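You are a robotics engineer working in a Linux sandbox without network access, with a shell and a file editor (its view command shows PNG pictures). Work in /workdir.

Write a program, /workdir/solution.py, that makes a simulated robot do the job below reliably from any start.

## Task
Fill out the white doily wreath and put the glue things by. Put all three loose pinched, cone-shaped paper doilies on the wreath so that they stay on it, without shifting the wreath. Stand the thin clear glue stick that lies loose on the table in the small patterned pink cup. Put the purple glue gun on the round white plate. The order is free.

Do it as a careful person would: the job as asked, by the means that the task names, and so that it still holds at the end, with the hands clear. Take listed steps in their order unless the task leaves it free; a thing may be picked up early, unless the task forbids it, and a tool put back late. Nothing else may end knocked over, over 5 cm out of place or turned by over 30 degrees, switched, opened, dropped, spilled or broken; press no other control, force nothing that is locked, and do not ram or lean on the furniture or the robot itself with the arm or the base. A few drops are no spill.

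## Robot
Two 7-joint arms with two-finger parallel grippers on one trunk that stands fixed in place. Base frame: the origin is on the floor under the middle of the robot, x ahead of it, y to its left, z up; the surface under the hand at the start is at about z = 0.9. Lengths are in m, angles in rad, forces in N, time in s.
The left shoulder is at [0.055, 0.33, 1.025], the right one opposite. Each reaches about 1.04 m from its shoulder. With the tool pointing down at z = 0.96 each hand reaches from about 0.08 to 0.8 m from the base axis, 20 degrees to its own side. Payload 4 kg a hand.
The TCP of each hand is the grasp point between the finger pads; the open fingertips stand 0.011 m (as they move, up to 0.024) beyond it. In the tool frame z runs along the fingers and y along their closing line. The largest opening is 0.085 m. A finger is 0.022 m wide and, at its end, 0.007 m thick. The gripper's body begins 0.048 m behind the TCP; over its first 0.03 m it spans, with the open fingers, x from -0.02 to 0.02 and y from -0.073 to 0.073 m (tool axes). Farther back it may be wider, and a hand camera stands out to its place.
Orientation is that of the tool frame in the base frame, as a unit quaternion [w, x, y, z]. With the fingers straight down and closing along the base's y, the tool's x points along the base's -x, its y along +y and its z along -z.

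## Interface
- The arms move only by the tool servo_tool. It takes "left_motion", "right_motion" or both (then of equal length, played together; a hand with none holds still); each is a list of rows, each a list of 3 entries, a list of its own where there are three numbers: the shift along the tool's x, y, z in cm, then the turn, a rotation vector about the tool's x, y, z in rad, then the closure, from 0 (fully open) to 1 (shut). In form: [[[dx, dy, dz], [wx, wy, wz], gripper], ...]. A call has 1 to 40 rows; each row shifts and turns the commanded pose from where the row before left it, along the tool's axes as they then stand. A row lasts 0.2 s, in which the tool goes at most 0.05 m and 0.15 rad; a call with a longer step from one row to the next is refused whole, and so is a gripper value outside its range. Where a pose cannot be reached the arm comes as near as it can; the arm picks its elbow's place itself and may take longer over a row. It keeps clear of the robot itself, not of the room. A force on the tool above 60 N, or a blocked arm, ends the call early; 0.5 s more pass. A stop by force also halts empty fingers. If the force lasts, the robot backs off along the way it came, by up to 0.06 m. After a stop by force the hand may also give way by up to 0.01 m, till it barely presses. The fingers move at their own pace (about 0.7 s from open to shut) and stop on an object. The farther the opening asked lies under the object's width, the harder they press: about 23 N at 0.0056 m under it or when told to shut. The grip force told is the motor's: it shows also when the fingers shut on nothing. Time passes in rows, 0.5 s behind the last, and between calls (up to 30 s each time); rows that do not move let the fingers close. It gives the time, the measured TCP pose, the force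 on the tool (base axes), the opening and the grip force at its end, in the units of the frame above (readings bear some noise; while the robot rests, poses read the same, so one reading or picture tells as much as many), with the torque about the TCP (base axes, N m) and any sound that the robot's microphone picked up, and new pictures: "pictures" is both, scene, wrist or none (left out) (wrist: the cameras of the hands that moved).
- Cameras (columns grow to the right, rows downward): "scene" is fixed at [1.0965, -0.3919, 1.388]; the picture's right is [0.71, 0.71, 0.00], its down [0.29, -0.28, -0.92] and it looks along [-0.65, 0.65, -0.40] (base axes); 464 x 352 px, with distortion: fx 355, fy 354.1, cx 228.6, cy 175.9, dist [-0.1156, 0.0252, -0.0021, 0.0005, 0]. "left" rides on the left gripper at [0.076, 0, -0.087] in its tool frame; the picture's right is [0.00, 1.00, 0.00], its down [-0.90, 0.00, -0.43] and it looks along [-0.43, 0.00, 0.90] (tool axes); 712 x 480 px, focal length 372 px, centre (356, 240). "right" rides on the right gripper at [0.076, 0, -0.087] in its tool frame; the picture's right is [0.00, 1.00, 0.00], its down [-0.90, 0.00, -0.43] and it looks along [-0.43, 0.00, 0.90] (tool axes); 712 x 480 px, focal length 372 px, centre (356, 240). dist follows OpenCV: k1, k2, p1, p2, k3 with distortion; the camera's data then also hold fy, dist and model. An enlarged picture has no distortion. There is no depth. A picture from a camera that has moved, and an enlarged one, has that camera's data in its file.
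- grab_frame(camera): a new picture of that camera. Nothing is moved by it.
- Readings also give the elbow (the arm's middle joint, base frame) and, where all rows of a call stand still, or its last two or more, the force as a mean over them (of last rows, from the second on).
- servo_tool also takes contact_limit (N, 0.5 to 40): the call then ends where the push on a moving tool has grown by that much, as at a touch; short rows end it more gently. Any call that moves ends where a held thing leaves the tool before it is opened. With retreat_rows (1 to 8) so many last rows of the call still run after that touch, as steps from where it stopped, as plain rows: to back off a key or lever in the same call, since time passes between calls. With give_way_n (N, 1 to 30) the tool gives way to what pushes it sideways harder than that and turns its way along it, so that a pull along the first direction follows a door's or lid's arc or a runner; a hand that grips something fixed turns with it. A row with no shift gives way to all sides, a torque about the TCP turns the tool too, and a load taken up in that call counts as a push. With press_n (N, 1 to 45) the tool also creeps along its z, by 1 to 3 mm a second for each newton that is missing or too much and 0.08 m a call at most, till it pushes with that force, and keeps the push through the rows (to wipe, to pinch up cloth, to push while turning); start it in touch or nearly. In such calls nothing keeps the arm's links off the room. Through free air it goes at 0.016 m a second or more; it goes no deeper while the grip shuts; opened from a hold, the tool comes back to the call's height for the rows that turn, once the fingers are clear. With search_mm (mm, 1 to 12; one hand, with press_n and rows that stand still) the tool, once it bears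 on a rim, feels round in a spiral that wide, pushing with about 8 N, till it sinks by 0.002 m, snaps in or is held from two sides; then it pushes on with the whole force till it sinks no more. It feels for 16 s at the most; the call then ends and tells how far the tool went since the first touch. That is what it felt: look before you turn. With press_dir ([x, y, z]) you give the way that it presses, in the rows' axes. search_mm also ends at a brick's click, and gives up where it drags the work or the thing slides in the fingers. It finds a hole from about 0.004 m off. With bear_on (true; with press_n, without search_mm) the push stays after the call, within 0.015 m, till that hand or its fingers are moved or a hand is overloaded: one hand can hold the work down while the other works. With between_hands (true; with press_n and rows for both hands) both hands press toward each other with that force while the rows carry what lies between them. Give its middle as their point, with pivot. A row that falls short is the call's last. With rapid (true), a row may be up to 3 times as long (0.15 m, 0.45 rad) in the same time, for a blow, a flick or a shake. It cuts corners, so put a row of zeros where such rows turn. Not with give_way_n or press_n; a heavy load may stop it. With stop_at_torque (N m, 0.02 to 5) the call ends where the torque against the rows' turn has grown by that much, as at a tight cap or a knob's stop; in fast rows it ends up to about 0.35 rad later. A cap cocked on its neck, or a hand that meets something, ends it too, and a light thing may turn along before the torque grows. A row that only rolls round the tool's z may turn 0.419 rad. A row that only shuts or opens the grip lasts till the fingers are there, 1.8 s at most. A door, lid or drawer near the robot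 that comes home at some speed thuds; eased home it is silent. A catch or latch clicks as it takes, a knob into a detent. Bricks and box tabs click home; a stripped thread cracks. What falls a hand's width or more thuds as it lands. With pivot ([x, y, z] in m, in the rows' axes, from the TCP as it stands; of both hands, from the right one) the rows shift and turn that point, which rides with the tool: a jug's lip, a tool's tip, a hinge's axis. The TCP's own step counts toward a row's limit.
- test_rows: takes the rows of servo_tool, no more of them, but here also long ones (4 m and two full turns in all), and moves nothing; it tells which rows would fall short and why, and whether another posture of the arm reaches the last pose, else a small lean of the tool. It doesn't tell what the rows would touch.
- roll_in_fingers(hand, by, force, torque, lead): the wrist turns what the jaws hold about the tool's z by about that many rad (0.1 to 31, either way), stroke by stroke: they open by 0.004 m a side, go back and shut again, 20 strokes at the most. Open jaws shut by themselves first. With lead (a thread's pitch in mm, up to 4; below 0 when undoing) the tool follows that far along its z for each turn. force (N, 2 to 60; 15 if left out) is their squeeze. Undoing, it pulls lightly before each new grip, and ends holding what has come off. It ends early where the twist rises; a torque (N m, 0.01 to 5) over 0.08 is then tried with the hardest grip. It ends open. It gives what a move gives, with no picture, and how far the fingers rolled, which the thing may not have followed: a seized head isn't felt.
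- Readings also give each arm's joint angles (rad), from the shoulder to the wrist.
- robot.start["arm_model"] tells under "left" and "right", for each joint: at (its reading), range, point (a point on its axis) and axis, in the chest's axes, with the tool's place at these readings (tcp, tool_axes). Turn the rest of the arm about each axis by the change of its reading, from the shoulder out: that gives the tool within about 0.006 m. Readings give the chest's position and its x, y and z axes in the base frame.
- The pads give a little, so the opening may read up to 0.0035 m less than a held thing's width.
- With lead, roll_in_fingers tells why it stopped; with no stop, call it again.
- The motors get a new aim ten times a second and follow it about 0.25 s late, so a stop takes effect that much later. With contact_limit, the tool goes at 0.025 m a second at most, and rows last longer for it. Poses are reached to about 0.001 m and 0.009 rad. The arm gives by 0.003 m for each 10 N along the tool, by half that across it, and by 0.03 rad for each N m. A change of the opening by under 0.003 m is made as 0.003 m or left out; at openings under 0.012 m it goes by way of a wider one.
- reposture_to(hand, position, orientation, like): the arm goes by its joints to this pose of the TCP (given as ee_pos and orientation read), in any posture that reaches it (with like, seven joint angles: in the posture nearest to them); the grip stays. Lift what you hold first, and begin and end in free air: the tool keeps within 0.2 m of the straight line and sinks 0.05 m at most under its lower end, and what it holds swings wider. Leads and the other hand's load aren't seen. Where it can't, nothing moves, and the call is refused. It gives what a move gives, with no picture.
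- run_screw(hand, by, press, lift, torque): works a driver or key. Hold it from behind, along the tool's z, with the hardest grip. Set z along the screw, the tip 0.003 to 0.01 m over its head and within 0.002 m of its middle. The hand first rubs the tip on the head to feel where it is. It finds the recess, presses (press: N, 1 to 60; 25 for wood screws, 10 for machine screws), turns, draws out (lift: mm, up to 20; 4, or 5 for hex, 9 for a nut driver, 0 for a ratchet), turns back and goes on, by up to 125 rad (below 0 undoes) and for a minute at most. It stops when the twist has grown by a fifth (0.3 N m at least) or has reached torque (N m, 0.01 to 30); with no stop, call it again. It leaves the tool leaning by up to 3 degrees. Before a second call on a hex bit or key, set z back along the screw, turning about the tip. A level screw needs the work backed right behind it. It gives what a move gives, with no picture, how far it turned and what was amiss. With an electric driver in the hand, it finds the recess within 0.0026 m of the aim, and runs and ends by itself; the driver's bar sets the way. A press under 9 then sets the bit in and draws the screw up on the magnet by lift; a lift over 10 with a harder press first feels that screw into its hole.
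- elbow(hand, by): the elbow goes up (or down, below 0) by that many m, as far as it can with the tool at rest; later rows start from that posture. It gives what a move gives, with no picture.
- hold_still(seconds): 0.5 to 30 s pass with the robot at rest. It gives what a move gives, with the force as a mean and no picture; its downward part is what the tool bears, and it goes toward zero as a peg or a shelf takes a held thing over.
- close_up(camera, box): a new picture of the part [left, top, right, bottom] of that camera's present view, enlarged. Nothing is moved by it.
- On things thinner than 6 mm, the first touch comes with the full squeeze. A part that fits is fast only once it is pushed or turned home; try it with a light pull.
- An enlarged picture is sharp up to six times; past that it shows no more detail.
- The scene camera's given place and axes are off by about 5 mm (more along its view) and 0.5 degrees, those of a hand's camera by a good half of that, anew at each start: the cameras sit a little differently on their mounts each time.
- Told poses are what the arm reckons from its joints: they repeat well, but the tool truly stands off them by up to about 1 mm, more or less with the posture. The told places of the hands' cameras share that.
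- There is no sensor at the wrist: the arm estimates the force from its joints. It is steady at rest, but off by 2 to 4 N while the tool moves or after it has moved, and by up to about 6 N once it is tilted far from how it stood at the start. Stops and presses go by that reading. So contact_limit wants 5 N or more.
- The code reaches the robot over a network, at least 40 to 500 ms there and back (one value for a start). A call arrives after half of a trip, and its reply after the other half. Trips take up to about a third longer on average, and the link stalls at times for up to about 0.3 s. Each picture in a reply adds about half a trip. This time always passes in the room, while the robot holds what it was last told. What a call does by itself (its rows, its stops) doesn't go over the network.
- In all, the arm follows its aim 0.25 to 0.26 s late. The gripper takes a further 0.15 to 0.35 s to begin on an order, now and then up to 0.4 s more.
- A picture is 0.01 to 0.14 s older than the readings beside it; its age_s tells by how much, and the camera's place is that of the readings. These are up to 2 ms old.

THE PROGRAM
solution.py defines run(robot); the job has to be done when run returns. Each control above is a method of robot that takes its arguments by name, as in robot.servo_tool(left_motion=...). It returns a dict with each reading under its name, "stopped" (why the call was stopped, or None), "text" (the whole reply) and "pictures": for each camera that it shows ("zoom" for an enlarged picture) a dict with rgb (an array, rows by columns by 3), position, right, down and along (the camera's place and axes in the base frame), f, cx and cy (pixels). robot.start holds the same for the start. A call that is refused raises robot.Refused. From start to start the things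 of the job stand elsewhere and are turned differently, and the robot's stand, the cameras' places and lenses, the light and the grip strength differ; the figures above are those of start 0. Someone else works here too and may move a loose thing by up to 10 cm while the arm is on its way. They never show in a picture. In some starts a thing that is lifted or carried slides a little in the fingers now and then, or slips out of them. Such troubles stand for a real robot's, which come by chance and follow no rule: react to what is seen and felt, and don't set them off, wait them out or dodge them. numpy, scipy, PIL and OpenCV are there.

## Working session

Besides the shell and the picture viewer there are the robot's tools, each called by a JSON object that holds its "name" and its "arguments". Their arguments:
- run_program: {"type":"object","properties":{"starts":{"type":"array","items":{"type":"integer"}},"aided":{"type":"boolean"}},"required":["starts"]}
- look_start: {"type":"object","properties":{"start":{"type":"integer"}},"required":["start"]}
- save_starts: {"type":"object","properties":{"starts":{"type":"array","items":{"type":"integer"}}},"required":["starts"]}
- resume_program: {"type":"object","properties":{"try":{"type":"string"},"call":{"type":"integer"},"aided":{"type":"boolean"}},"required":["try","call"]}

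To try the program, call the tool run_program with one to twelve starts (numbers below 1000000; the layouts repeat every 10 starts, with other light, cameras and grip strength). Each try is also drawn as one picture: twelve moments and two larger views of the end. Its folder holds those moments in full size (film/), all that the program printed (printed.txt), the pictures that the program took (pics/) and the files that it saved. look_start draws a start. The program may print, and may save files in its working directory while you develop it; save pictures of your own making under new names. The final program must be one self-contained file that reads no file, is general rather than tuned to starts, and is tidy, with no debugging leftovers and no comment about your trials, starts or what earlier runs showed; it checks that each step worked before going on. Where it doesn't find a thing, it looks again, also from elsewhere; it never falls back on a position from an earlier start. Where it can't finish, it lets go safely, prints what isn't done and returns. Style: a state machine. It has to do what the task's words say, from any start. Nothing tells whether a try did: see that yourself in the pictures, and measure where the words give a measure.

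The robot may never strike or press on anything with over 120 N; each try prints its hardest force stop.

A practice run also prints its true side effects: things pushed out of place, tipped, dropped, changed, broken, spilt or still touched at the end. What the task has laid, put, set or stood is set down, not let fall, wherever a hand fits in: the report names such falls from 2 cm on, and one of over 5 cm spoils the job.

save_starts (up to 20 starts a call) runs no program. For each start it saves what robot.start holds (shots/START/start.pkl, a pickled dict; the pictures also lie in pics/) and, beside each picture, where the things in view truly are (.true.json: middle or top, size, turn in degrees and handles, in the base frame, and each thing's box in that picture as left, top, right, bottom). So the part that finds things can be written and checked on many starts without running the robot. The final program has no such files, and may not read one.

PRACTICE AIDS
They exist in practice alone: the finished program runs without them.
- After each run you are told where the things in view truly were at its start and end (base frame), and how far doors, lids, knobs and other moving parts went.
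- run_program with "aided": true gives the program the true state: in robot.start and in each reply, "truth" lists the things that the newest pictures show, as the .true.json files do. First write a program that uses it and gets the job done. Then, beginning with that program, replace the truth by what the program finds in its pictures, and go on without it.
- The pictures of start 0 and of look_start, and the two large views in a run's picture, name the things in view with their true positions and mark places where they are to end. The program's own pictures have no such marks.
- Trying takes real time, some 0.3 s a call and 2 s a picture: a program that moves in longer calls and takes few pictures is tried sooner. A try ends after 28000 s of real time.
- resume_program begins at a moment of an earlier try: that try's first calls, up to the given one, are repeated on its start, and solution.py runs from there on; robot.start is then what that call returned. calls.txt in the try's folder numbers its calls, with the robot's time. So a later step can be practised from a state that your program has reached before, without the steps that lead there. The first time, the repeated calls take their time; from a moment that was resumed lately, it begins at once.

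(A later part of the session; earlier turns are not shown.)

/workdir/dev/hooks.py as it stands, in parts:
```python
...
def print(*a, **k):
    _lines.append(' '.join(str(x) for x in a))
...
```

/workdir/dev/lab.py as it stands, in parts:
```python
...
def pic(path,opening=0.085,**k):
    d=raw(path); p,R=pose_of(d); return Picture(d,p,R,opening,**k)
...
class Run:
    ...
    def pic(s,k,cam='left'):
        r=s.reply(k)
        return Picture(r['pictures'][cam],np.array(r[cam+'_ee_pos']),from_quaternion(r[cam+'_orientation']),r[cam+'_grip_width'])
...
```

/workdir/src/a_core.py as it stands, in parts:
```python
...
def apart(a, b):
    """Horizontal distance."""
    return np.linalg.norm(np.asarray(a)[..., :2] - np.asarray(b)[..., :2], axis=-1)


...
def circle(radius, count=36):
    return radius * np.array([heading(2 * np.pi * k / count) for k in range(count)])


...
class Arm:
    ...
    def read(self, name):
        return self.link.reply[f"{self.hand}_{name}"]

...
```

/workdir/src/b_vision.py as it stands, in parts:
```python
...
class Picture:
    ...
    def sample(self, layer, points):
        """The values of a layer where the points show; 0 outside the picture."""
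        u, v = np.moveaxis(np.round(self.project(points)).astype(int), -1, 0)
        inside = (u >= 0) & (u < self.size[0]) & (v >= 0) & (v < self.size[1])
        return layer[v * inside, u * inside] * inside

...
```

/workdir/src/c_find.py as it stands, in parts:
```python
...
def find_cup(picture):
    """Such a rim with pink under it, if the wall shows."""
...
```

```bash
cd /workdir && cat src/d_plan.py
```

```text
# ---------------------------------------------------------------- what is known of the table

def filled_ring(centre, inner, outer, height):
    x, y = np.mgrid[-outer:outer:0.003, -outer:outer:0.003].reshape(2, -1)
    keep = (np.hypot(x, y) >= inner) & (np.hypot(x, y) <= outer)
    return at_height(centre, TABLE + height) + np.column_stack([x, y, 0 * x])[keep]


def line(a, b, gap=0.01):
    return np.linspace(a, b, int(np.linalg.norm(b - a) / gap) + 2)


class Relief:
    """The heights of the things on the table, widened by a margin."""
    CELL, CORNER, SHAPE = 0.003, np.array([-0.3, -0.9]), np.array([540, 600])

    def __init__(self, points, margin=0.006):
        points = points[points[:, 2] > TABLE + 0.011]
        self.grid = np.zeros(self.SHAPE, np.float32)
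        np.maximum.at(self.grid, self.index(points), points[:, 2])
        self.grid = cv2.dilate(self.grid, disc(round(margin / self.CELL)))

    def index(self, points):
        cells = np.clip(((points[..., :2] - self.CORNER) / self.CELL).astype(int), 0, self.SHAPE - 1)
        return cells[..., 0], cells[..., 1]

    def under(self, points):
        return self.grid[self.index(points)]

    def clashes(self, points):
        return int((points[..., 2] < self.under(points) + 0.004).sum())

    def sunk(self, points):
        """How far the points would have to rise to clear the things and the table."""
        return float((np.maximum(self.under(points), TABLE) - points[:, 2]).max())


class World:
    """The newest sightings of the things, and points on all that stands on the table."""

    def __init__(self):
        self.sightings = {name: [] for name in ("wreath", "plate", "cup", "stick", "gun", "doily")}
        self.cloud = np.empty((0, 3))
        self.bare_wreath = None
        (left, near), (right, far) = WORK_AREA + [[-0.02], [0.02]]
        self.grid = np.mgrid[left:right:0.015, near:far:0.015, TABLE:TABLE + 1].reshape(3, -1).T
        self.is_table = np.zeros(len(self.grid), bool)

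    def place(self, name):
        return self.sightings[name][0].centre if self.sightings[name] else None

    def absorb(self, scan):
        """Take in a scan, and tell what it shows by name."""
        new = crowded(thin_out(scan.points, 0.003, 2), 0.009, 5)
        self.cloud = thin_out(np.vstack([self.cloud[scan.not_seen_through(self.cloud)], new]), 0.003)
        picture = scan.references[0]
        self.is_table |= picture.sample(picture.top, self.grid)
        plate = find_plate(picture)
        found = {"wreath": find_wreath(scan), "plate": plate, "cup": find_cup(picture), "gun": find_gun(scan),
                 "stick": find_stick(picture, plate.centre if plate else self.place("plate"))}
        found = {name: [thing] if thing and in_work_area(thing.centre) else [] for name, thing in found.items()}
        self.sightings.update({name: things for name, things in found.items() if things})
        for stick in found["stick"]:
            self.cloud = away_from(stick.points, self.cloud, 0.008)
        found["doily"] = find_doilies(scan, self.explains(scan.points))
        self.sightings["doily"] = found["doily"] + [
            old for old in self.sightings["doily"]
            if not picture.sample(picture.wood, old.centre)
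            and all(apart(old.centre, new.centre) > 0.06 for new in found["doily"])]
        return found

    def explains(self, points):
        """Which of the points belong to the wreath, the plate or the cup."""
        known = np.zeros(len(points), bool)
        if self.sightings["wreath"]:
            wreath = self.place("wreath")
            known = apart(points, wreath) < WREATH_RADIUS
            if self.bare_wreath is not None:
                known &= Relief(wreath + self.bare_wreath, margin=0.015).under(points) > 0
        for name, radius, top in (("plate", PLATE_RADIUS, PLATE_HEIGHT), ("cup", CUP_RADIUS + 0.005, STICK_LENGTH)):
            if self.sightings[name]:
                known |= (apart(points, self.place(name)) < radius + 0.005) & (points[:, 2] < TABLE + top + 0.008)
        return known

    def doilies_on_wreath(self, scan):
        """What has come since the first close look at the wreath: the lumps on it, and one in its hole or None."""
        wreath, points = self.place("wreath"), thin_out(scan.points, 0.003, 2)
        points = points[apart(points, wreath) < WREATH_RADIUS]
        if self.bare_wreath is None:
            self.bare_wreath = np.vstack([points, filled_ring(wreath, *RING_SHAPE),
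                                          filled_ring(wreath, 0, RING_RADIUS, 0.02)]) - wreath
        before = Relief(wreath + self.bare_wreath, margin=0.009).under(points)
        new = points[(before > 0) & (points[:, 2] > np.maximum(before + 0.008, TABLE + 0.04))]
        lump = lambda part: SimpleNamespace(centre=at_height(part.mean(0), TABLE), points=part)
        radius = apart(new, wreath)
        sunk = lump(new[radius < HOLE_RADIUS]) if (radius < HOLE_RADIUS - 0.02).sum() > 110 else None
        laid, rest = [], new[radius > RING_SHAPE[0]]
        while len(rest):
            crowd = cKDTree(rest[:, :2]).query_ball_point(rest[:, :2], 0.045, return_length=True)
            if DEBUG: print('   on wreath', len(rest), crowd.max(), rest[crowd.argmax()] - wreath, 'hole', (radius < 0.06).sum())
            if crowd.max() < 150:
                break
            laid.append(lump(rest[apart(rest, rest[crowd.argmax()]) < 0.06]))
            rest = rest[apart(rest, laid[-1].centre) > 0.075]
        return laid, sunk

    def forget(self, name, place):
        self.sightings[name] = [thing for thing in self.sightings[name] if apart(thing.centre, place) > 0.01]

    def relief(self, without=None, margin=0.006):
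        """Plain white things give few points, so their shapes are filled in.  without: points to leave out."""
        cloud = self.cloud if without is None else away_from(without, self.cloud, 0.015)
        shapes = {"plate": (0, PLATE_RADIUS, PLATE_HEIGHT), "cup": (0, CUP_RADIUS + 0.004, CUP_HEIGHT + 0.002),
                  "wreath": RING_SHAPE}
        parts = [filled_ring(self.place(name), *shape) for name, shape in shapes.items() if self.sightings[name]]
        if self.bare_wreath is not None and self.sightings["wreath"]:
            parts.append(self.place("wreath") + self.bare_wreath)
        return Relief(np.vstack([cloud, *parts]), margin)


# ---------------------------------------------------------------- planning grasps

def slanted_grasp(model, relief, centre, along):
    """The easiest grasp at an end of the lying stick, leant so that it can then be stood up; or None."""
    grasps = []
    for outward in (along, -along):
        R = leaning_frame(bearing(outward), SLANT)
        p = centre - (STICK_LENGTH / 2 - STICK_BUTT) * outward - R @ PAD_CORNER
        ease = model.ease((p, R), (p + 0.12 * UP, R))
        if ease > 0.15 and not relief.clashes(p + hand_points(STICK_OPENING) @ R.T):
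            grasps.append((ease, p, R))
    ends = centre + np.outer([-1, 1], along) * STICK_LENGTH / 2
    if not grasps or relief.clashes(line(*ends, 0.004)):
        return None
    return max(grasps, key=lambda grasp: grasp[0])


def turning_grasps(model, relief, roomy, stick):
    """Grasps from above on the lying stick as (position, frame, opening), those with most room first."""
    grasps = []
    for forward, lean in product((stick.along, -stick.along), np.radians([0, 22, -22])):
        R = leaning_frame(bearing(forward), lean)
        p = stick.centre - R @ [-HALF_PAD * np.sign(lean), 0, FINGERTIP]
        if model.ease((p, R), (p + 0.12 * UP, R)) < 0.1:
            continue
        for opening, offset in product((STICK_OPENING, 0.021), np.linspace(-0.044, 0.044, 12)):
            hand = p + offset * forward + hand_points(opening) @ R.T
            cost = (10 * relief.clashes(hand) + 0.3 * roomy.clashes(hand) + abs(offset) / 0.04
                    + 3 * abs(lean) + 40 * (opening < STICK_OPENING))
            grasps.append((cost, p + offset * forward, R, opening))
    return [grasp[1:] for grasp in sorted(grasps, key=lambda grasp: grasp[0])]


def way_out(relief, stick, hand):
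    """The shortest slide that frees the stick from what overhangs it, and takes the hand into nothing."""
    for length, direction in product(np.arange(0, 0.1, 0.006), circle(1, 16)):
        rubs = np.array([[relief.clashes(points + shift) for points in (stick.points, hand)]
                         for shift in line(np.zeros(3), length * direction, 0.005)])
        if rubs[-1, 0] == 0 and np.diff(rubs, axis=0).max() <= 0:
            return length * direction
    return np.zeros(3)


def plan_turning(model, world, stick):
    """A grasp, its opening, the way out, and a pose that lays the stick down so that a slanted grasp fits."""
    relief, roomy = world.relief(), world.relief(margin=0.015)
    unfit = away_from(stick.points, world.grid[~world.is_table], 0.015)
    places = away_from(unfit, np.vstack([stick.centre, world.grid]), STICK_LENGTH / 2 + 0.015)
    room = filled_ring(np.zeros(3), 0, STICK_LENGTH / 2, 0)[::7] * [1, 1, 0]
    places = [place for place in places[np.argsort(apart(places, stick.centre))] if not roomy.clashes(place + room)]

    @lru_cache
    def good_turns(place):
        """The turns after which a slanted grasp fits the stick lying there, best first."""
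        grasps = [(slanted_grasp(model, roomy, np.array(place), rotation(angle * UP) @ stick.along), angle)
                  for angle in np.radians(np.arange(-120, 121, 15))]
        ranked = sorted((0.01 * abs(angle) - min(grasp[0], 0.3), angle) for grasp, angle in grasps if grasp)
        return [rotation(angle * UP) for cost, angle in ranked if cost < -0.2]

    for (p, R, opening), place in product(turning_grasps(model, relief, roomy, stick)[:8], places[:80:2]):
        for spin in good_turns(tuple(place)):
            p1, R1 = place + spin @ (p - stick.centre), spin @ R
            if (model.ease((p1, R1), (p1 + 0.08 * UP, R1)) > 0.18 and model.ease((p, R), (p1, R1)) > 0.05
                    and not roomy.clashes(p1 + hand_points(STICK_OPENING) @ R1.T)):
                return (p, R), opening, way_out(relief, stick, p + hand_points(0.008) @ R.T), (p1, R1)
    raise Setback("there is no room to turn the stick")


def lowered_into(relief, cup, R, tip):
    """The place of the TCP with the stick's tip (from the TCP) just over the cup's floor and the fingers clear."""
    p = cup + (CUP_FLOOR + 0.004) * UP - tip
    return p + max(relief.sunk(p + hand_points(0.022) @ R.T) + 0.003, 0) * UP


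def plan_standing(model, relief, cup, grip, along, sides):
    """The easiest pose in which the held stick stands in the cup, and the bearing of its camera side."""
    tip, best = grip + (STICK_LENGTH - STICK_BUTT) * along, (0.03, None)
    for tilt, side in product(np.radians([0, 8, -8]), sides):
        R = leaning_frame(side, tilt - np.arctan2(along[0], along[2]))
        p = lowered_into(relief, cup, R, R @ tip)
        ease = model.ease((p, R), (p + OVER_CUP, R), (p + WELL_OVER_CUP, R)) - 2 * abs(tilt)
        if ease > best[0] and (p + R @ tip)[2] < TABLE + CUP_FLOOR + 0.017:
            best = ease, (p, R, side)
    if best[1] is None:
        raise Setback("the stick cannot be stood in the cup as it is held")
    return best[1]


def side_view(model, target, side):
    """The easiest pose from which a camera sees the plane through target with that bearing."""
    poses = []
    for angle in np.radians([90, -90, 70, -70, 110, -110]):
        for lean in np.radians([-20, -10]):
            R = leaning_frame(side + angle, lean)
            p = target - R @ (CAMERA + 0.37 * CAMERA_AXIS)
            poses.append((min(model.ease((p, R)), 0.2) + 0.1 * abs(np.sin(angle)) - 0.1 * lean, p, R))
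    return max(poses, key=lambda pose: pose[0])[1:]


def pinches(relief, doily):
    """Ways to take the doily's upper edge between the pads, best first, as (position, frame, opening)."""
    points = crowded(doily.points, 0.007, 8)
    top = points[:, 2].max()
    crest = points[(points[:, 2] > Relief(points).under(points) - 0.005) & (points[:, 2] > top - 0.035)]
    seeds = thin_out(crest, 0.011)
    ground = np.maximum(relief.under(seeds[:, None] + circle(0.012, 8)).max(1), TABLE)
    points = points[points[:, 2] > seeds[:, 2].min() - BITE - 0.012].astype(np.float32)
    offsets = points - seeds[:, None].astype(np.float32)
    tilts, ranked = np.radians([0, 15, -15, 30, -30, 45, -45]), []
    for azimuth, roll, lean in product(np.radians(np.arange(0, 180, 15)), tilts[:5], tilts):
        R = leaning_frame(azimuth, lean) @ rotation([roll, 0, 0])
        x, y, z = np.moveaxis(offsets @ R.astype(np.float32), -1, 0)
        strip = np.abs(x) < HALF_PAD + 0.002
        edge = np.where(strip & (np.abs(y) < 0.012), z, 0).min(1)
        for opening, cost in ((0.042, 0), (0.08, 4)):
            floor = ground + 0.004 + HALF_PAD * abs(R[2, 0]) + (opening / 2 + 0.008) * abs(R[2, 1])
            tip = np.minimum(edge + BITE, (floor - seeds[:, 2]) / R[2, 2])
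            between = strip & (z < tip[:, None]) & (np.abs(y) < opening / 2 + 0.014)
            count = np.maximum(between.sum(1), 1)
            mean = lambda a: (a * between).sum(1) / count
            middle = mean(y)
            off = np.abs(y - middle[:, None])
            in_the_way = (strip & (z < tip[:, None] + 0.003) & (off > opening / 2 - 0.006)
                          & (off < opening / 2 + 0.014)).sum(1)
            p = seeds + np.outer(middle, R[:, 1]) + np.outer(tip - FINGERTIP, R[:, 2])
            score = (3 * np.minimum(count / 110, 1) - np.sqrt(mean(off ** 2)) / 0.002 - np.abs(mean(x)) / 0.003
                     - 0.4 * in_the_way - (edge + BITE - tip) / 0.006 - apart(p, doily.centre) / 0.025
                     - (top - p[:, 2]) / 0.015 - 2.5 * (roll ** 2 + lean ** 2) - cost)
            ranked += [(score[k], p[k], R, opening) for k in np.argsort(-score)[:3]]
    ranked.sort(key=lambda pinch: -pinch[0])
    for score, p, R, opening in ranked[:700]:
        if DEBUG: doily.score = score
        yield p, R, opening
        yield p, R * [-1, -1, 1], opening


def wreath_spots(relief, wreath, taken, source):
    """Places just outside the ring for the next doily, best first: well supported, and leaving room for the rest."""
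    spots = wreath + circle(LAYING_RADIUS)
    footprint = filled_ring(np.zeros(3), 0, 0.05, 0)
    level = np.clip((relief.under(spots[:, None] + footprint) - TABLE - 0.04) / 0.05, 0, 1).mean(1)
    worth = level - 0.3 * apart(spots, source)
    free = [k for k in np.argsort(-worth) if all(apart(spots[k], other.centre) > SPACING for other in taken)]
    roomy = [group for group in combinations(free, max(DOILIES - len(taken), 1))
             if all(apart(spots[a], spots[b]) > SPACING for a, b in combinations(group, 2))]
    group = max(roomy, key=lambda group: worth[list(group)].sum(), default=[])
    if DEBUG: print('   worth', np.round(worth, 2), [int(g) for g in group])
    return spots[sorted(group, key=lambda k: -apart(spots[k], source)) + free[:8]]


def layings(relief, doily, p, R, wreath, spots):
    """Poses that rest the doily so held on one of the spots, each with a place to come down from.

    Lifted paper swings under the fingers.  It is best turned so that the swing runs along the ring,
    and comes down at a slant that undoes the swing.
    """
    swing = at_height(p + 0.012 * R[:, 2] - doily.centre, 0)
    foot = max(doily.points[:, 2].max() - 0.08 - TABLE, 0)
    for spot in spots:
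        across_ring = lambda angle: abs(unit(spot - wreath) @ rotation(angle * UP) @ swing)
        for angle in sorted(np.radians(np.arange(-100, 101, 20)), key=lambda a: across_ring(a) / 0.012 + abs(a)):
            spin = rotation(angle * UP)
            laid = spot + (doily.points - doily.centre) @ spin.T
            lift = np.clip(np.percentile(relief.under(laid) - laid[:, 2], 92), 0.068 - foot / 2, 0.105)
            rest, slant = spot + spin @ (p - doily.centre) + lift * UP, 0.04 * UP - 1.3 * spin @ swing
            if DEBUG: doily.spot, doily.angle, doily.across = spot, angle, across_ring(angle)
            if relief.clashes(laid + lift * UP + slant) < 0.05 * len(laid):
                yield rest, spin @ R, rest + slant


def plan_doily(model, relief, doily, wreath, spots):
    """A pinch, its opening, and a way to lay the doily so held; or None."""
    for p, R, opening in pinches(relief, doily):
        paper, hand = (doily.points - p) @ R, hand_points(opening)
        crushed = sum(((paper > lo - 0.003) & (paper < hi + 0.003)).all(1).sum() for lo, hi in hand_boxes(opening))
        if (crushed > 6 or relief.clashes(p + hand @ R.T)
                or model.ease((p, R), (p - STANDOFF * R[:, 2], R), (p + 0.14 * UP, R)) < 0.12):
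            continue
        for p1, R1, above in layings(relief, doily, p, R, wreath, spots):
            if (not relief.clashes(p1 + hand @ R1.T - 0.008 * UP)
                    and model.ease((p1, R1), (above + 0.03 * UP, R1), (p1 - 0.08 * R1[:, 2], R1), (p, R)) > 0.12):
                return (p, R), opening, (p1, R1, above)
    return None


def gun_grasps(gun):
    """Grasps from above across a part of the body with even sides and no trigger by it, best first."""
    chart = Chart(at_height(gun.centre, gun.top - 0.015), 0.11, 0.001)
    bodies = [ndimage.binary_fill_holes(shrunk(grown(picture.purple, 5), 5)) for picture in gun.pictures]
    rows, ranked = np.arange(chart.n)[:, None], []
    for angle in np.radians(np.arange(0, 180, 3)):
        turned = chart.turned(angle)
        body = np.mean([turned.lay(*pair) for pair in zip(gun.pictures, bodies)], 0) > 0.6
        other = np.min([turned.lay(picture, picture.pale) for picture in gun.pictures], 0) > 0.5
        low, high = body.argmax(0), chart.n - 1 - body[::-1].argmax(0)
        beside = (other & ~grown(body, 3) & (rows > low - 15) & (rows < high + 15)).sum(0)
        for column in range(12, chart.n - 12, 3):
            pad = slice(column - 12, column + 13)
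            width = (high[pad].max() - low[pad].min()) * chart.cell
            if width < 0.055:
                middle = (low[pad] + high[pad]) / 2
                p = turned.points((high[pad].max() + low[pad].min()) / 2, column)
                cost = (apart(p, gun.centre) / 0.01 + middle.std() / 0.5 + (high[pad] - low[pad]).std() / 3
                        + width / 0.005 + min(beside[pad].sum() / 15, 8))
                ranked.append((cost, at_height(p, max(gun.top - 0.018, TABLE + FINGERTIP + 0.002)), angle, width))
    for _, p, angle, width in sorted(ranked, key=lambda grasp: grasp[0])[:150]:
        for opening in (min(width + 0.034, MAX_OPENING), width + 0.018):
            yield p, [leaning_frame(side, 0.0) for side in (angle, angle + np.pi)], opening


def plan_gun(model, relief, gun, plate):
    """A grasp, and the pose in which the gun so held rests on the middle of the plate."""
    for p, frames, opening in gun_grasps(gun):
        hand = hand_points(opening)
        for angle, R in product(np.radians([0, 25, -25, 50, -50]), frames):
            spin = rotation(angle * UP)
            p1, R1 = plate + spin @ (p - gun.centre) + PLATE_FLOOR * UP, spin @ R
            if (not relief.clashes(p + 0.018 * UP * (p[2] < TABLE + 0.04) + hand @ R.T)
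                    and model.ease((p, R), (p + 0.1 * UP, R), (p1, R1), (p1 + 0.1 * UP, R1)) > 0.15):
                return (p, R), opening, (p1, R1)
    raise Setback("no grasp on the gun is in reach")
```

```bash
cd /workdir && cat src/e_job.py; cat dev/build.py dev/lab.py dev/brief.sh dev/ends.py; ls runs
```

```text
# ---------------------------------------------------------------- the job

class Job:
    """The state machine.  Each state is a method that returns the next one.

    Every chore runs look -> pick -> put -> look, and only a look can declare it done.
    """
    CHORES = {"stick": "the glue stick is not in the cup",
              "doilies": "not all doilies are on the wreath",
              "gun": "the glue gun is not on the plate"}
    ROUNDS = {"stick": 10, "doilies": 14, "gun": 7, "inspection": 3}
    STATIONS = [(0.27, 0.17), (0.65, 0.17), (0.33, -0.05), (0.62, -0.05), (0.3, 0.4), (0.8, 0.1)]
    VIEWS = {"wreath": (0.58, 3), "plate": (0.4, 3), "cup": (0.32, 3), "stick": (0.3, 3),
             "gun": (0.3, 3), "doily": (0.29, 6)}  # distance, number of pictures

    def __init__(self, robot):
        link = SimpleNamespace(robot=robot, reply=robot.start)
        self.arm, self.helper = Arm(link, "left"), Arm(link, "right")
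        self.world = World()
        self.done, self.rounds = set(), Counter()
        self.chore = self.plan = self.held = self.last_scan = None
        self.passed_over = self.mismatches = 0

    def run(self):
        state = self.survey
        while state:
            if DEBUG: self.log(state.__name__)
            try:
                state = state()
            except Exception as trouble:
                print(f"{state.__name__}: {trouble}")
                if DEBUG: isinstance(trouble, Setback) or print(traceback.format_exc())
                self.rounds[self.chore] += 3 * isinstance(trouble, Missing)
                state = {self.recover: self.finish, self.finish: None}.get(state, self.recover)

    def log(self, text):
        print(f"[{self.arm.link.reply['t']:.0f}] {text}", np.round(self.arm.position, 3), self.arm.width)

    # -- moving

    def park_helper(self):
        helper = self.helper
        pose = np.array([0.36, -0.42, TABLE + 0.32]), leaning_frame(np.radians(30), np.radians(25))
        if not (helper.is_at(*pose) or helper.reposture(*pose)):
            helper.move((at_height(helper.position, TABLE + 0.36), helper.frame))
            helper.move(*helper.swing(pose))

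    def unwind(self):
        """Bring the empty hand high over the table and the arm back into its elbow-up posture."""
        arm, home = self.arm, self.arm.viewpoint(at_height(self.STATIONS[0], TABLE), 0.48)
        if arm.position[2] < TABLE + 0.2:
            arm.move((at_height(arm.position, TABLE + 0.2), arm.frame))
        arm.move((home[0], arm.frame))
        arm.reposture(*home)

    def move(self, *poses, may_touch=False, **options):
        arrived = self.arm.move(*poses, **options)
        self.check_grip()
        if self.arm.blocked or not (arrived or may_touch):
            raise Setback(self.arm.stopped or "the hand fell short of its pose")

    def touch_down(self, p, R, beyond=0.0):
        """Sink gently to p or beyond, till the hand or its load meets something; an early stop may be noise."""
        for limit in (5, 7):
            self.move((p - beyond * UP, R), may_touch=True, step=0.003, contact_limit=limit)
            if self.arm.position[2] < p[2] + 0.004:
                break

    def travel(self, p, R, clearance=0.02, step=0.04, turn=0.13, **options):
        """Go over the things on the way, no higher than the hand and its load need."""
        held = self.held
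        body = np.vstack([hand_points(0.03), held.body]) if held else hand_points(MAX_OPENING)
        relief = self.world.relief(without=held.points if held else None, margin=0.018)
        way = between([self.arm.pose, *self.arm.swing((p, R))], 0.8 * step, turn)
        heights = upper_hull([q[2] + max(relief.sunk(q + body @ frame.T) + clearance, 0) for q, frame in way])
        self.move(*[(at_height(q, z), frame) for (q, frame), z in zip(way, heights)], (p, R),
                  step=step, turn=turn, **options)

    def check_grip(self):
        if self.held and self.arm.width < 0.4 * self.held.width:
            self.held = None
            raise Setback("it slipped out of the fingers")

    def take(self, points, least, most):
        """Shut the fingers on the thing at these points, whose width lies between least and most."""
        self.arm.grip(0)
        if not least <= self.arm.width <= most:
            raise Setback(f"the fingers shut to {self.arm.width:.4f} m")
        (p, R), self.mismatches = self.arm.pose, 0
        self.held = SimpleNamespace(width=self.arm.width, points=points, body=(points - p) @ R, home=(p, R))

    def let_go(self, opening, back=0.07):
        """Open the fingers and draw them straight back."""
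        self.held = None
        self.arm.grip(opening)
        self.move((self.arm.position - back * self.arm.frame[:, 2], self.arm.frame), step=0.015)

    # -- looking

    def photograph(self, target, distance, count=3):
        """Pictures from a small circle over target."""
        if self.arm.twisted:
            self.unwind()
        p, R = self.arm.viewpoint(at_height(target, TABLE), distance)
        p[2] += max(self.world.relief(margin=0.05).sunk(p + hand_points(MAX_OPENING) @ R.T) + 0.02, 0)
        self.arm.set_opening(MAX_OPENING)
        pictures = []
        for aside in circle(0.04 if count > 3 else 0.023, count):
            if pictures:
                self.move((p + aside, R), picture=True)
            else:
                self.travel(p + aside, R, picture=True)
            pictures.append(self.arm.picture())
        return pictures

    def scan(self, *view):
        """What such pictures show, by name."""
        self.last_scan = Scan(self.photograph(*view))
        return self.world.absorb(self.last_scan)

    def look_at(self, name, choice=0, search=True):
        """A close look at a thing.  Where it is not at its last place, search the table, or give None."""
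        stations, sightings = list(self.STATIONS) * search, self.world.sightings
        for _ in range(14):
            if sightings[name]:
                places = sorted((thing.centre for thing in sightings[name]),
                                key=lambda place: apart(place, self.arm.model.shoulder))
                aim = places[choice % len(places)]
                self.world.forget(name, aim)
                for thing in self.scan(aim, *self.VIEWS[name])[name]:
                    if apart(thing.centre, aim) < 0.025:
                        return thing
            elif stations:
                stations.sort(key=lambda station: apart(station, self.arm.position))
                self.scan(stations.pop(0), 0.48)
        if search:
            raise Missing(f"the {name} is nowhere to be seen")
        return None

    def confirm(self, mask, points, tolerance):
        """Make sure that a thing has not been moved since it was looked at."""
        picture = self.arm.picture()
        if not picture.still_shows(mask(picture), points, tolerance + 0.002 * self.mismatches):
            self.mismatches += 1
            raise Setback("a thing is no longer where it was seen")

    # -- states: the frame

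    def survey(self):
        arm, (near, far) = self.arm, self.STATIONS[:2]
        self.park_helper()
        arm.reposture(*arm.viewpoint(at_height(far, TABLE), 0.48))
        pictures = self.photograph(far, 0.48)
        arm.mount = mount_error(pictures, *arm.pose, arm.width)
        self.scan(far, 0.48)
        self.scan(near, 0.48)
        return self.choose

    def choose(self):
        for self.chore, state in (("stick", self.look_at_stick), ("doilies", self.look_at_doilies),
                                  ("gun", self.look_at_gun), ("inspection", self.inspect)):
            if self.chore not in self.done and self.rounds[self.chore] < self.ROUNDS[self.chore]:
                self.rounds[self.chore] += 1
                return state
        return self.finish

    def inspect(self):
        """Look over the whole table once more, and take up again what has not held."""
        near, far = (self.scan(station, 0.48) for station in self.STATIONS[:2])
        gun, plate = self.world.place("gun"), self.world.place("plate")
        doubts = {"stick": near["stick"] or not near["cup"], "doilies": near["doily"] or far["doily"],
                  "gun": gun is None or plate is None or apart(gun, plate) > 0.06}
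        reopened = {chore for chore in self.done if doubts[chore] and self.rounds["inspection"] < 3}
        self.done = self.done - reopened if reopened else self.done | {"inspection"}
        return self.choose

    def recover(self):
        """Put back what is held, open the fingers, and bring the hand up into free air."""
        arm = self.arm
        if self.held:
            p, R = self.held.home
            try:
                if apart(arm.position, p) > 0.01:
                    self.travel(p + 0.02 * UP, R, step=0.025)
                self.touch_down(p, R)
            except Setback:
                if self.held:
                    arm.move((at_height(arm.position, p[2]), arm.frame), step=0.003, contact_limit=5)
            self.held = None
        if arm.closure == 1:
            arm.grip(self.plan.opening)
        if arm.position[2] < TABLE + 0.2:
            arm.move((arm.position - 0.04 * arm.frame[:, 2], arm.frame), step=0.02)
        self.park_helper()
        self.unwind()
        return self.choose

    def finish(self):
        undone = [text for chore, text in self.CHORES.items() if chore not in self.done]
        print("Not done: " + "; ".join(undone) + "." if undone else "All done.")
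        if self.arm.position[2] < TABLE + 0.25:
            self.arm.grip(0.06)
            self.arm.move((at_height(self.arm.position, TABLE + 0.25), self.arm.frame), step=0.02)

    # -- states: the glue stick

    def look_at_stick(self):
        cup = self.look_at("cup").centre
        if sum(holds_stick(picture, cup) for picture in self.last_scan.pictures) >= 2:
            self.done.add("stick")
            return self.choose
        stick = self.look_at("stick")
        grasp = slanted_grasp(self.arm.model, self.world.relief(), stick.centre, stick.along)
        if grasp:
            self.plan = SimpleNamespace(grasp=grasp[1:], opening=STICK_OPENING, points=stick.points, cup=cup)
            return self.lift_stick
        grasp, opening, slide, laying = plan_turning(self.arm.model, self.world, stick)
        self.plan = SimpleNamespace(grasp=grasp, opening=opening, slide=slide, laying=laying,
                                    points=stick.points, stick=stick)
        return self.turn_stick

    def take_stick(self):
        """Feel for the table with the fingers round the stick, and shut them just clear of it."""
        p, R = self.plan.grasp
        pale = lambda picture: picture.valid & (picture.paleness > 0.35)
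        self.arm.set_opening(self.plan.opening)
        self.travel(p + 0.04 * UP, R, picture=True)
        self.confirm(pale, self.plan.points, 0.008)
        self.move((p + 0.012 * UP, R), may_touch=True, step=0.005, contact_limit=8)
        self.touch_down(p, R, beyond=0.012)
        felt = self.arm.position - p
        if felt[2] > 0.008:
            raise Setback("a finger met something above the stick")
        self.move((p + felt * (felt[2] > -0.008) + 0.001 * UP, R), picture=True)
        self.confirm(pale, self.plan.points, 0.008)
        self.take(self.plan.points, 0.004, 0.011)

    def turn_stick(self):
        """Lay the stick down anew, so that it can be taken at a slant."""
        self.take_stick()
        (p0, R0), (p1, R1) = self.plan.grasp, self.plan.laying
        p1 = at_height(p1, self.arm.position[2] + 0.001)
        self.move((at_height(p0 + self.plan.slide, p1[2]), R0), step=0.008)
        self.travel(p1 + 0.004 * UP, R1, clearance=0.005, step=0.012, turn=0.1)
        self.move((p1, R1), step=0.002)
        self.held = None
        self.arm.grip(0.016)
        self.let_go(STICK_OPENING, back=0.04)
        self.plan.stick.centre = p1 + R1 @ R0.T @ (self.plan.stick.centre - p0)
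        return self.choose

    def lift_stick(self):
        plan = self.plan
        plan.grip = PAD_CORNER + STICK_RADIUS * plan.grasp[1].T @ UP
        plan.relief = self.world.relief(without=plan.cup + circle(0.015), margin=0.003)
        p, R, plan.side = plan_standing(self.arm.model, plan.relief, plan.cup, plan.grip,
                                        np.array([np.sin(SLANT), 0, np.cos(SLANT)]), np.radians(np.arange(0, 360, 10)))
        self.take_stick()
        self.move((self.arm.position + 0.03 * UP, self.arm.frame), step=0.01)
        self.travel(p + WELL_OVER_CUP, R, clearance=0.025, step=0.025, turn=0.1)
        return self.stand_stick

    def stand_stick(self):
        """See from the side how the stick sits in the fingers, line it up with the cup, and lower it."""
        plan, arm, helper = self.plan, self.arm, self.helper
        helper.move(*helper.swing(side_view(helper.model, plan.cup + 0.12 * UP, plan.side)), picture=True)
        background = helper.picture()
        self.move((arm.position + OVER_CUP - WELL_OVER_CUP, arm.frame), step=0.015)
        for _ in range(4):
            picture = helper.picture()
            self.check_grip()
            rim, contrast = best_rim(picture, plan.cup)
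            seen = find_held_stick(picture, background, *arm.pose, plan.grip)
            if DEBUG: print('   rim', rim - plan.cup, contrast)
            if seen is None or contrast < 0.12 or apart(rim, plan.cup) > 0.015:
                raise Setback("the stick or the cup is not where it should be")
            grip, along = (plan.grip + seen[0]) / 2, seen[1]
            butt, tip = (arm.position + arm.frame @ (grip + length * along)
                         for length in (0, STICK_LENGTH - STICK_BUTT))
            if apart(tip, plan.cup) < 0.006 and apart(butt, plan.cup) < 0.018:
                break
            p, R, _ = plan_standing(arm.model, plan.relief, plan.cup, grip, along,
                                    plan.side + np.radians([0, 10, -10, 20, -20]))
            self.move((p + OVER_CUP, R), step=0.01, turn=0.06)
        else:
            raise Setback("the stick does not line up with the cup")
        p, R = lowered_into(plan.relief, plan.cup, arm.frame, tip - arm.position), arm.frame
        self.move((at_height(p, arm.position[2]), R))
        self.touch_down(p, R)
        if arm.position[2] > p[2] + 0.02:
            raise Setback("the stick did not go into the cup")
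        self.let_go(0.022)
        self.move((arm.position + 0.07 * UP, R))
        self.park_helper()
        return self.choose

    # -- states: the doilies

    def look_at_doilies(self):
        wreath = self.look_at("wreath").centre
        laid, sunk = self.world.doilies_on_wreath(self.last_scan)
        doily = self.look_at("doily", choice=self.passed_over, search=not sunk and len(laid) < DOILIES)
        if doily is None and sunk:
            self.scan(sunk.centre, 0.36, 6)
            doily = self.world.doilies_on_wreath(self.last_scan)[1] or sunk
        if doily is None:
            self.done.add("doilies")
            return self.choose
        relief = self.world.relief(without=doily.points)
        plan = plan_doily(self.arm.model, relief, doily, wreath, wreath_spots(relief, wreath, laid, doily.centre))
        if plan is None:
            self.passed_over += 1
            raise Setback("no pinch on the doily is in reach")
        grasp, opening, laying = plan
        if DEBUG: print('   plan', doily.centre, grasp[0], grasp[1][:, 1], grasp[1][:, 2], opening, 'score %.1f' % doily.score, 'az %.0f' % np.degrees(bearing(doily.spot - wreath)), 'lift %.3f' % (laying[0][2] - grasp[0][2]), 'turn %.0f across %.3f' % (np.degrees(doily.angle), doily.across))
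        self.plan = SimpleNamespace(grasp=grasp, opening=opening, laying=laying, doily=doily, wreath=wreath)
        return self.pick_doily

    def pick_doily(self):
        (p, R), doily = self.plan.grasp, self.plan.doily
        self.arm.set_opening(self.plan.opening)
        self.travel(p - STANDOFF * R[:, 2], R, picture=True)
        self.confirm(lambda picture: picture.thing, doily.points, 0.006)
        self.move((p, R), step=0.012, picture=True)
        self.confirm(lambda picture: picture.thing, doily.points, 0.006)
        self.take(doily.points, 0.0006, 0.03)
        self.move((p + 0.06 * UP, R), step=0.012)
        return self.lay_doily

    def lay_doily(self):
        p, R, above = self.plan.laying
        self.travel(above, R, clearance=0.06, step=0.022, turn=0.1, picture=True)
        skirt = self.world.bare_wreath[apart(self.world.bare_wreath, [0, 0]) > RING_RADIUS]
        self.confirm(lambda picture: picture.thing, self.plan.wreath + skirt, 0.012)
        self.touch_down(p, R)
        self.let_go(max(0.034, self.plan.opening - 0.01))
        self.world.forget("doily", self.plan.doily.centre)
        return self.choose

    # -- states: the glue gun

    def look_at_gun(self):
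        plate = self.look_at("plate").centre
        gun = self.look_at("gun")
        if np.percentile(apart(gun.outline, plate), 98) < PLATE_RADIUS - 0.008:
            self.done.add("gun")
            return self.choose
        points = np.vstack([gun.points, gun.outline * [1, 1, 0] + TABLE * UP])
        grasp, opening, setting = plan_gun(self.arm.model, self.world.relief(without=points), gun, plate)
        self.plan = SimpleNamespace(grasp=grasp, opening=opening, setting=setting, gun=gun, points=points, plate=plate)
        return self.pick_gun

    def pick_gun(self):
        (p, R), gun = self.plan.grasp, self.plan.gun
        self.arm.set_opening(self.plan.opening)
        self.travel(p + 0.065 * UP, R, picture=True)
        self.confirm(lambda picture: picture.purple, gun.points, 0.01)
        self.touch_down(p, R)
        if self.arm.position[2] > p[2] + 0.012:
            raise Setback("a finger met something above the gun")
        self.confirm(lambda picture: picture.purple, gun.points, 0.01)
        self.take(self.plan.points, 0.012, 0.06)
        return self.set_gun_down

    def set_gun_down(self):
        p, R = self.plan.setting
        self.travel(p + 0.032 * UP, R, clearance=0.018, step=0.02, turn=0.08, picture=True)
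        plate = find_plate(self.arm.picture(), self.plan.plate)
        if plate and apart(plate.centre, self.plan.plate) > 0.012:
            p = p + plate.centre - self.plan.plate
            self.world.sightings["plate"] = [plate]
            self.move((p + 0.032 * UP, R), step=0.015)
        self.touch_down(p, R, beyond=0.014)
        self.let_go(self.plan.opening)
        self.plan.gun.centre = self.world.place("plate")
        return self.choose


def run(robot):
    Job(robot).run()
import glob,sys,re
s=''.join(open(f).read() for f in sorted(glob.glob('/workdir/src/*.py')))
if 'final' in sys.argv:
    s=re.sub(r'^ *if DEBUG:.*\n','',s,flags=re.M).replace('DEBUG = False\n','')
    s=re.sub(r'    def log\(self, text\):\n.*\n\n','',s)
    assert 'DEBUG' not in s
else:
    s=s.replace('DEBUG = False','DEBUG = True\nnp.set_printoptions(precision=3, suppress=True, linewidth=200)')
    s+=open('/workdir/dev/hooks.py').read()
if 'sink' in sys.argv:
    s+='''
_spots, _n, _run = wreath_spots, [0], run
def wreath_spots(relief, wreath, taken, source):
    spots = _spots(relief, wreath, taken, source); _n[0] += 1
    return wreath + (spots - wreath) * 0.55 if _n[0] == _n[1] else spots
def run(robot):
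    _n.append(1 + int(robot.start['left_ee_pos'][0] * 1e4) % 3); _run(robot)
'''
if 'drop' in sys.argv: s+=open('/workdir/dev/drop.py').read()
compile(s,'solution.py','exec')
open('/workdir/solution.py','w').write(s); print(len(s.splitlines()),'lines')
"""offline helpers: exec the sources into one namespace"""
import glob, json, sys, time, os
import numpy as np, cv2
np.set_printoptions(precision=4, suppress=True, linewidth=170)
sys.path.insert(0,'/workdir/dev')
for _f in sorted(glob.glob('/workdir/src/*.py')):
    exec(compile(open(_f).read(), _f, 'exec'))
from vis import cmap, plot3
def raw(path):
    d=json.load(open(path+'.json')); d['rgb']=cv2.imread(path+'.png')[:,:,::-1].copy(); return d
def pose_of(d):
    right,down,along=(np.array(d[k]) for k in ('right','down','along'))
    x=-0.903*down-0.43*along; z=-0.43*down+0.903*along
    u,_,v=np.linalg.svd(np.column_stack([x,right,z])); R=u@v
    return np.array(d['position'])-R@CAMERA,R
def pic(path,opening=0.085,**k):
    d=raw(path); p,R=pose_of(d); return Picture(d,p,R,opening,**k)
def pics(run,nums,opening=0.085,cam='left'):
    return [pic(f'/workdir/runs/{run}/pics/{n:03d}_{cam}',opening) for n in nums]
def bgr(p): return p.rgb[:,:,::-1].copy()
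def grey(a): return cv2.cvtColor(np.clip(np.asarray(a,np.float32)*255,0,255).astype(np.uint8),cv2.COLOR_GRAY2BGR)
def sheet(ims,cols,scale=1.0,out='/workdir/tmp/m.png'):
    ims=[cv2.resize(i,None,fx=scale,fy=scale,interpolation=cv2.INTER_AREA if scale<1 else cv2.INTER_NEAREST) if scale!=1 else i for i in ims]
    h=max(i.shape[0] for i in ims); w=max(i.shape[1] for i in ims); rows=(len(ims)+cols-1)//cols
    M=np.zeros((rows*h,cols*w,3),np.uint8)
    for k,i in enumerate(ims): M[k//cols*h:k//cols*h+i.shape[0],k%cols*w:k%cols*w+i.shape[1]]=i
    cv2.imwrite(out,M)
def classes(p):
    im=np.zeros(p.rgb.shape,np.uint8); im[p.wood]=(40,110,160); im[p.pale]=(220,220,220); im[p.pink]=(120,120,255); im[p.purple]=(200,0,160); return im
import pickle
class Run:
    def __init__(s,name):
        s.dir=f'/workdir/runs/{name}'; s.calls=pickle.load(open(s.dir+'/calls.pkl','rb'))
        s.files={}; last={}
        for k,(n,kw,r) in enumerate(s.calls):
            if isinstance(r,dict):
                if 'left_orientation' in r: last=r
                else: s.calls[k]=(n,kw,{**last,'stopped':None,**r})
        for f in glob.glob(s.dir+'/pics/*.json'):
            if f.endswith('true.json'): continue
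            d=json.load(open(f)); s.files.setdefault((os.path.basename(f)[4:-5],tuple(np.round(d['position'],4))),[]).append(f[:-5])
    def file(s,k,cam='left'):
        d=s.calls[k][2]['pictures'][cam]
        c=sorted(s.files[(cam,tuple(np.round(d['position'],4)))],key=lambda f:abs(int(os.path.basename(f)[:3])-k-1))
        return c[0]
    def reply(s,k):
        r=dict(s.calls[k][2]); r['pictures']={c:dict(d,rgb=cv2.imread(s.file(k,c)+'.png')[:,:,::-1].copy()) for c,d in r['pictures'].items()}
        return r
    def pic(s,k,cam='left'):
        r=s.reply(k)
        return Picture(r['pictures'][cam],np.array(r[cam+'_ee_pos']),from_quaternion(r[cam+'_orientation']),r[cam+'_grip_width'])
    def scan(s,*ks): return Scan([s.pic(k) for k in ks])
    def show(s,a,b,hand='left'):
        for k in range(a,b+1):
            n,kw,r=s.calls[k]
            if isinstance(r,str): print(k,n,'REFUSED',r[:80]); continue
            R=from_quaternion(r[hand+'_orientation'])
            print(k,n[:6],len(kw.get(hand+'_motion',[])),'t%.0f'%r['t'],np.round(r[hand+'_ee_pos'],4),'z',np.round(R[:,2],2),'x',np.round(R[:,0],2),'w',r[hand+'_grip_width'],'F',r[hand+'_contact_force'],list(r['pictures']),(r.get('stopped') or '')[:40], r.get('sound') or r.get('sounds') or '')
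import re
def marks(r,w): return [int(re.search(r'#(\d+)',l)[1]) for l in open(r.dir+'/log.txt').read().splitlines() if '] #' in l and w in l]
def _pic(s,k,cam='left'):
    if not hasattr(s,'mount'):
        m=[l for l in open(s.dir+'/log.txt') if l.startswith('mount')]
        s.mount=np.array(m[0].split('[')[1].split(']')[0].split(),float) if m else np.zeros(3)
    r=s.reply(k)
    return Picture(r['pictures'][cam],np.array(r[cam+'_ee_pos']),from_quaternion(r[cam+'_orientation']),r[cam+'_grip_width'],s.mount*(cam=='left'))
Run.pic=_pic
#!/bin/sh
# short log of a run
grep -vE '^(heap|ring|plate|cup|stick|gun|lump|   worth)' /workdir/runs/$1/log.txt | grep -v ' choose ' | cut -c1-${2:-190}
"""end state of aided runs, from the last truth that shows each thing"""
import pickle,glob,sys,numpy as np
for d in sorted(glob.glob(f'/workdir/runs/{sys.argv[1]}_*')):
    c=pickle.load(open(d+'/calls.pkl','rb')); last={}
    for n,k,r in c:
        if isinstance(r,dict) and r.get('truth'):
            ds=[x for x in r['truth'] if x['name']=='pinched doily']
            if len(ds)==3: last['d']=ds
            for x in r['truth']: last[x['name']]=x
    W=np.array(last['doily wreath']['centre']); f=lambda a,b: round(float(np.linalg.norm((np.array(a)-b)[:2])),3)
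    print(d[-12:],[(f(x['centre'],W),round(np.degrees(np.arctan2(*(np.array(x['centre'])-W)[1::-1]))),x['centre'][2]) for x in last['d']],'wreath yaw',last['doily wreath']['yaw'],
      'stick',f(last['glue stick']['centre'],np.array(last['candle cup']['top'])),last['glue stick']['centre'][2],'gun',f(last['hot glue gun']['centre'],np.array(last['side plate']['centre'])),last['hot glue gun']['centre'][2])
002_start0
003_start0
004_start0
005_start0
006_start1
006_start3
006_start9
007_start0
007_start2
007_start5
008_start0
009_start0
009_start2
009_start7
010_start0
010_start2
010_start4
010_start5
010_start6
010_start9
011_start1
011_start12
011_start16
011_start3
011_start5
011_start7
011_start8
011_start9
012_start10
012_start11
012_start13
012_start14
012_start8
012_start9
013_start13
013_start14
013_start15
013_start17
013_start18
013_start19
013_start20
013_start21
013_start22
013_start8
014_start0
014_start2
014_start21
014_start3
014_start4
014_start5
014_start6
014_start7
015_start23
015_start24
015_start25
015_start26
015_start27
015_start28
015_start29
015_start30
015_start31
015_start32
016_start0
016_start13
016_start14
016_start15
016_start16
016_start18
016_start33
016_start34
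016_start35
016_start9
```

```bash
cd /workdir && cat > tmp/z1.py <<'EOF'
exec(open('/workdir/dev/lab.py').read())
import sys
# cup finder on all left scan pictures of aided runs
hits=miss=false=0
for d in sorted(glob.glob('/workdir/runs/016_*'))[int(sys.argv[1])::2]:
    r=Run(os.path.basename(d))
    cup=None
    for n,k,x in r.calls:
        if isinstance(x,dict):
            for t in x.get('truth') or []:
                if t['name']=='candle cup' and cup is None: cup=np.array(t['top'])
    out=[]
    ks=[k for k,(n,kw,x) in enumerate(r.calls) if isinstance(x,dict) and 'left' in (x.get('pictures') or {}) and x['left_grip_width']>0.08 and x['left_ee_pos'][2]>1.05]
    for k in ks[::3]:
        p=r.pic(k)
        c=find_cup(p)
        vis=p.sample(p.valid,cup+circle(0.03)).mean()
        if c is not None:
            e=apart(c.centre,cup)
            if e<0.012: hits+=1; out.append('%d:ok%.0f'%(k,e*1000))
            else: false+=1; out.append('%d:FALSE %s'%(k,c.centre))
        elif vis>0.9: miss+=1; out.append('%d:miss(%.2f)'%(k,np.linalg.norm(p.position-cup)))
    print(d[-11:],' '.join(out),flush=True)
print(hits,miss,false)
EOF
(python3 tmp/z1.py 0 > tmp/o1.txt 2>&1 &) ; python3 tmp/z1.py 1 > tmp/o2.txt 2>&1; sleep 15; cat tmp/o1.txt tmp/o2.txt
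```

```text
/016_start0 11:ok2 14:ok3 17:ok3 33:ok3 36:ok2 55:ok2 134:ok3
016_start14 11:ok2 14:ok2 17:miss(0.31) 25:ok1 31:ok1 34:ok3 37:ok2 51:ok2 54:ok1 57:ok3 60:ok2 74:ok2 77:ok1 80:ok2 83:ok2 173:ok2
016_start16 0:ok1 11:ok3 14:ok3 33:ok2 55:ok2 120:ok2 134:ok3 137:ok3 140:ok4
016_start33 11:ok3 14:ok3 17:ok3 33:ok3 36:ok2 57:ok3 114:ok3 117:miss(0.40) 128:ok4 134:ok3 140:ok4 143:ok2
016_start35 5:miss(0.53) 8:miss(0.54) 11:ok3 14:ok2 17:ok3 33:ok2 36:ok3 57:ok2 120:miss(0.43) 134:ok4 142:ok2 145:miss(0.53) 148:ok2 151:ok2 154:miss(0.54) 157:ok2 160:ok2 163:miss(0.53)
54 8 0
016_start13 0:ok2 11:ok1 14:ok1 17:ok1 33:ok2 36:ok1 57:ok1 120:ok1 123:miss(0.40) 134:ok2 140:ok1
016_start15 8:miss(0.54) 11:ok1 14:ok0 17:ok1 33:ok1 36:ok1 55:ok1 139:miss(0.43) 153:miss(0.43) 161:ok1 164:miss(0.54)
016_start18 11:ok2 14:ok2 17:miss(0.31) 33:ok3 36:ok2 55:ok2 118:ok7 132:ok2 138:ok3
016_start34 11:ok2 14:ok2 17:miss(0.31) 33:ok3 36:ok3 57:ok2 60:ok3 81:ok2 84:ok3 105:ok2 108:ok3 129:ok3 132:ok3 153:ok3 156:ok3 177:ok3 180:ok3 201:ok2 204:ok3
/016_start9 0:ok3 11:ok3 14:ok2 17:ok2 30:ok3 33:ok2 41:ok3 44:ok3 57:ok3 60:ok2 73:ok2 76:ok2 96:ok3 168:ok2 171:miss(0.40) 182:ok1 190:ok2
59 8 0
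```

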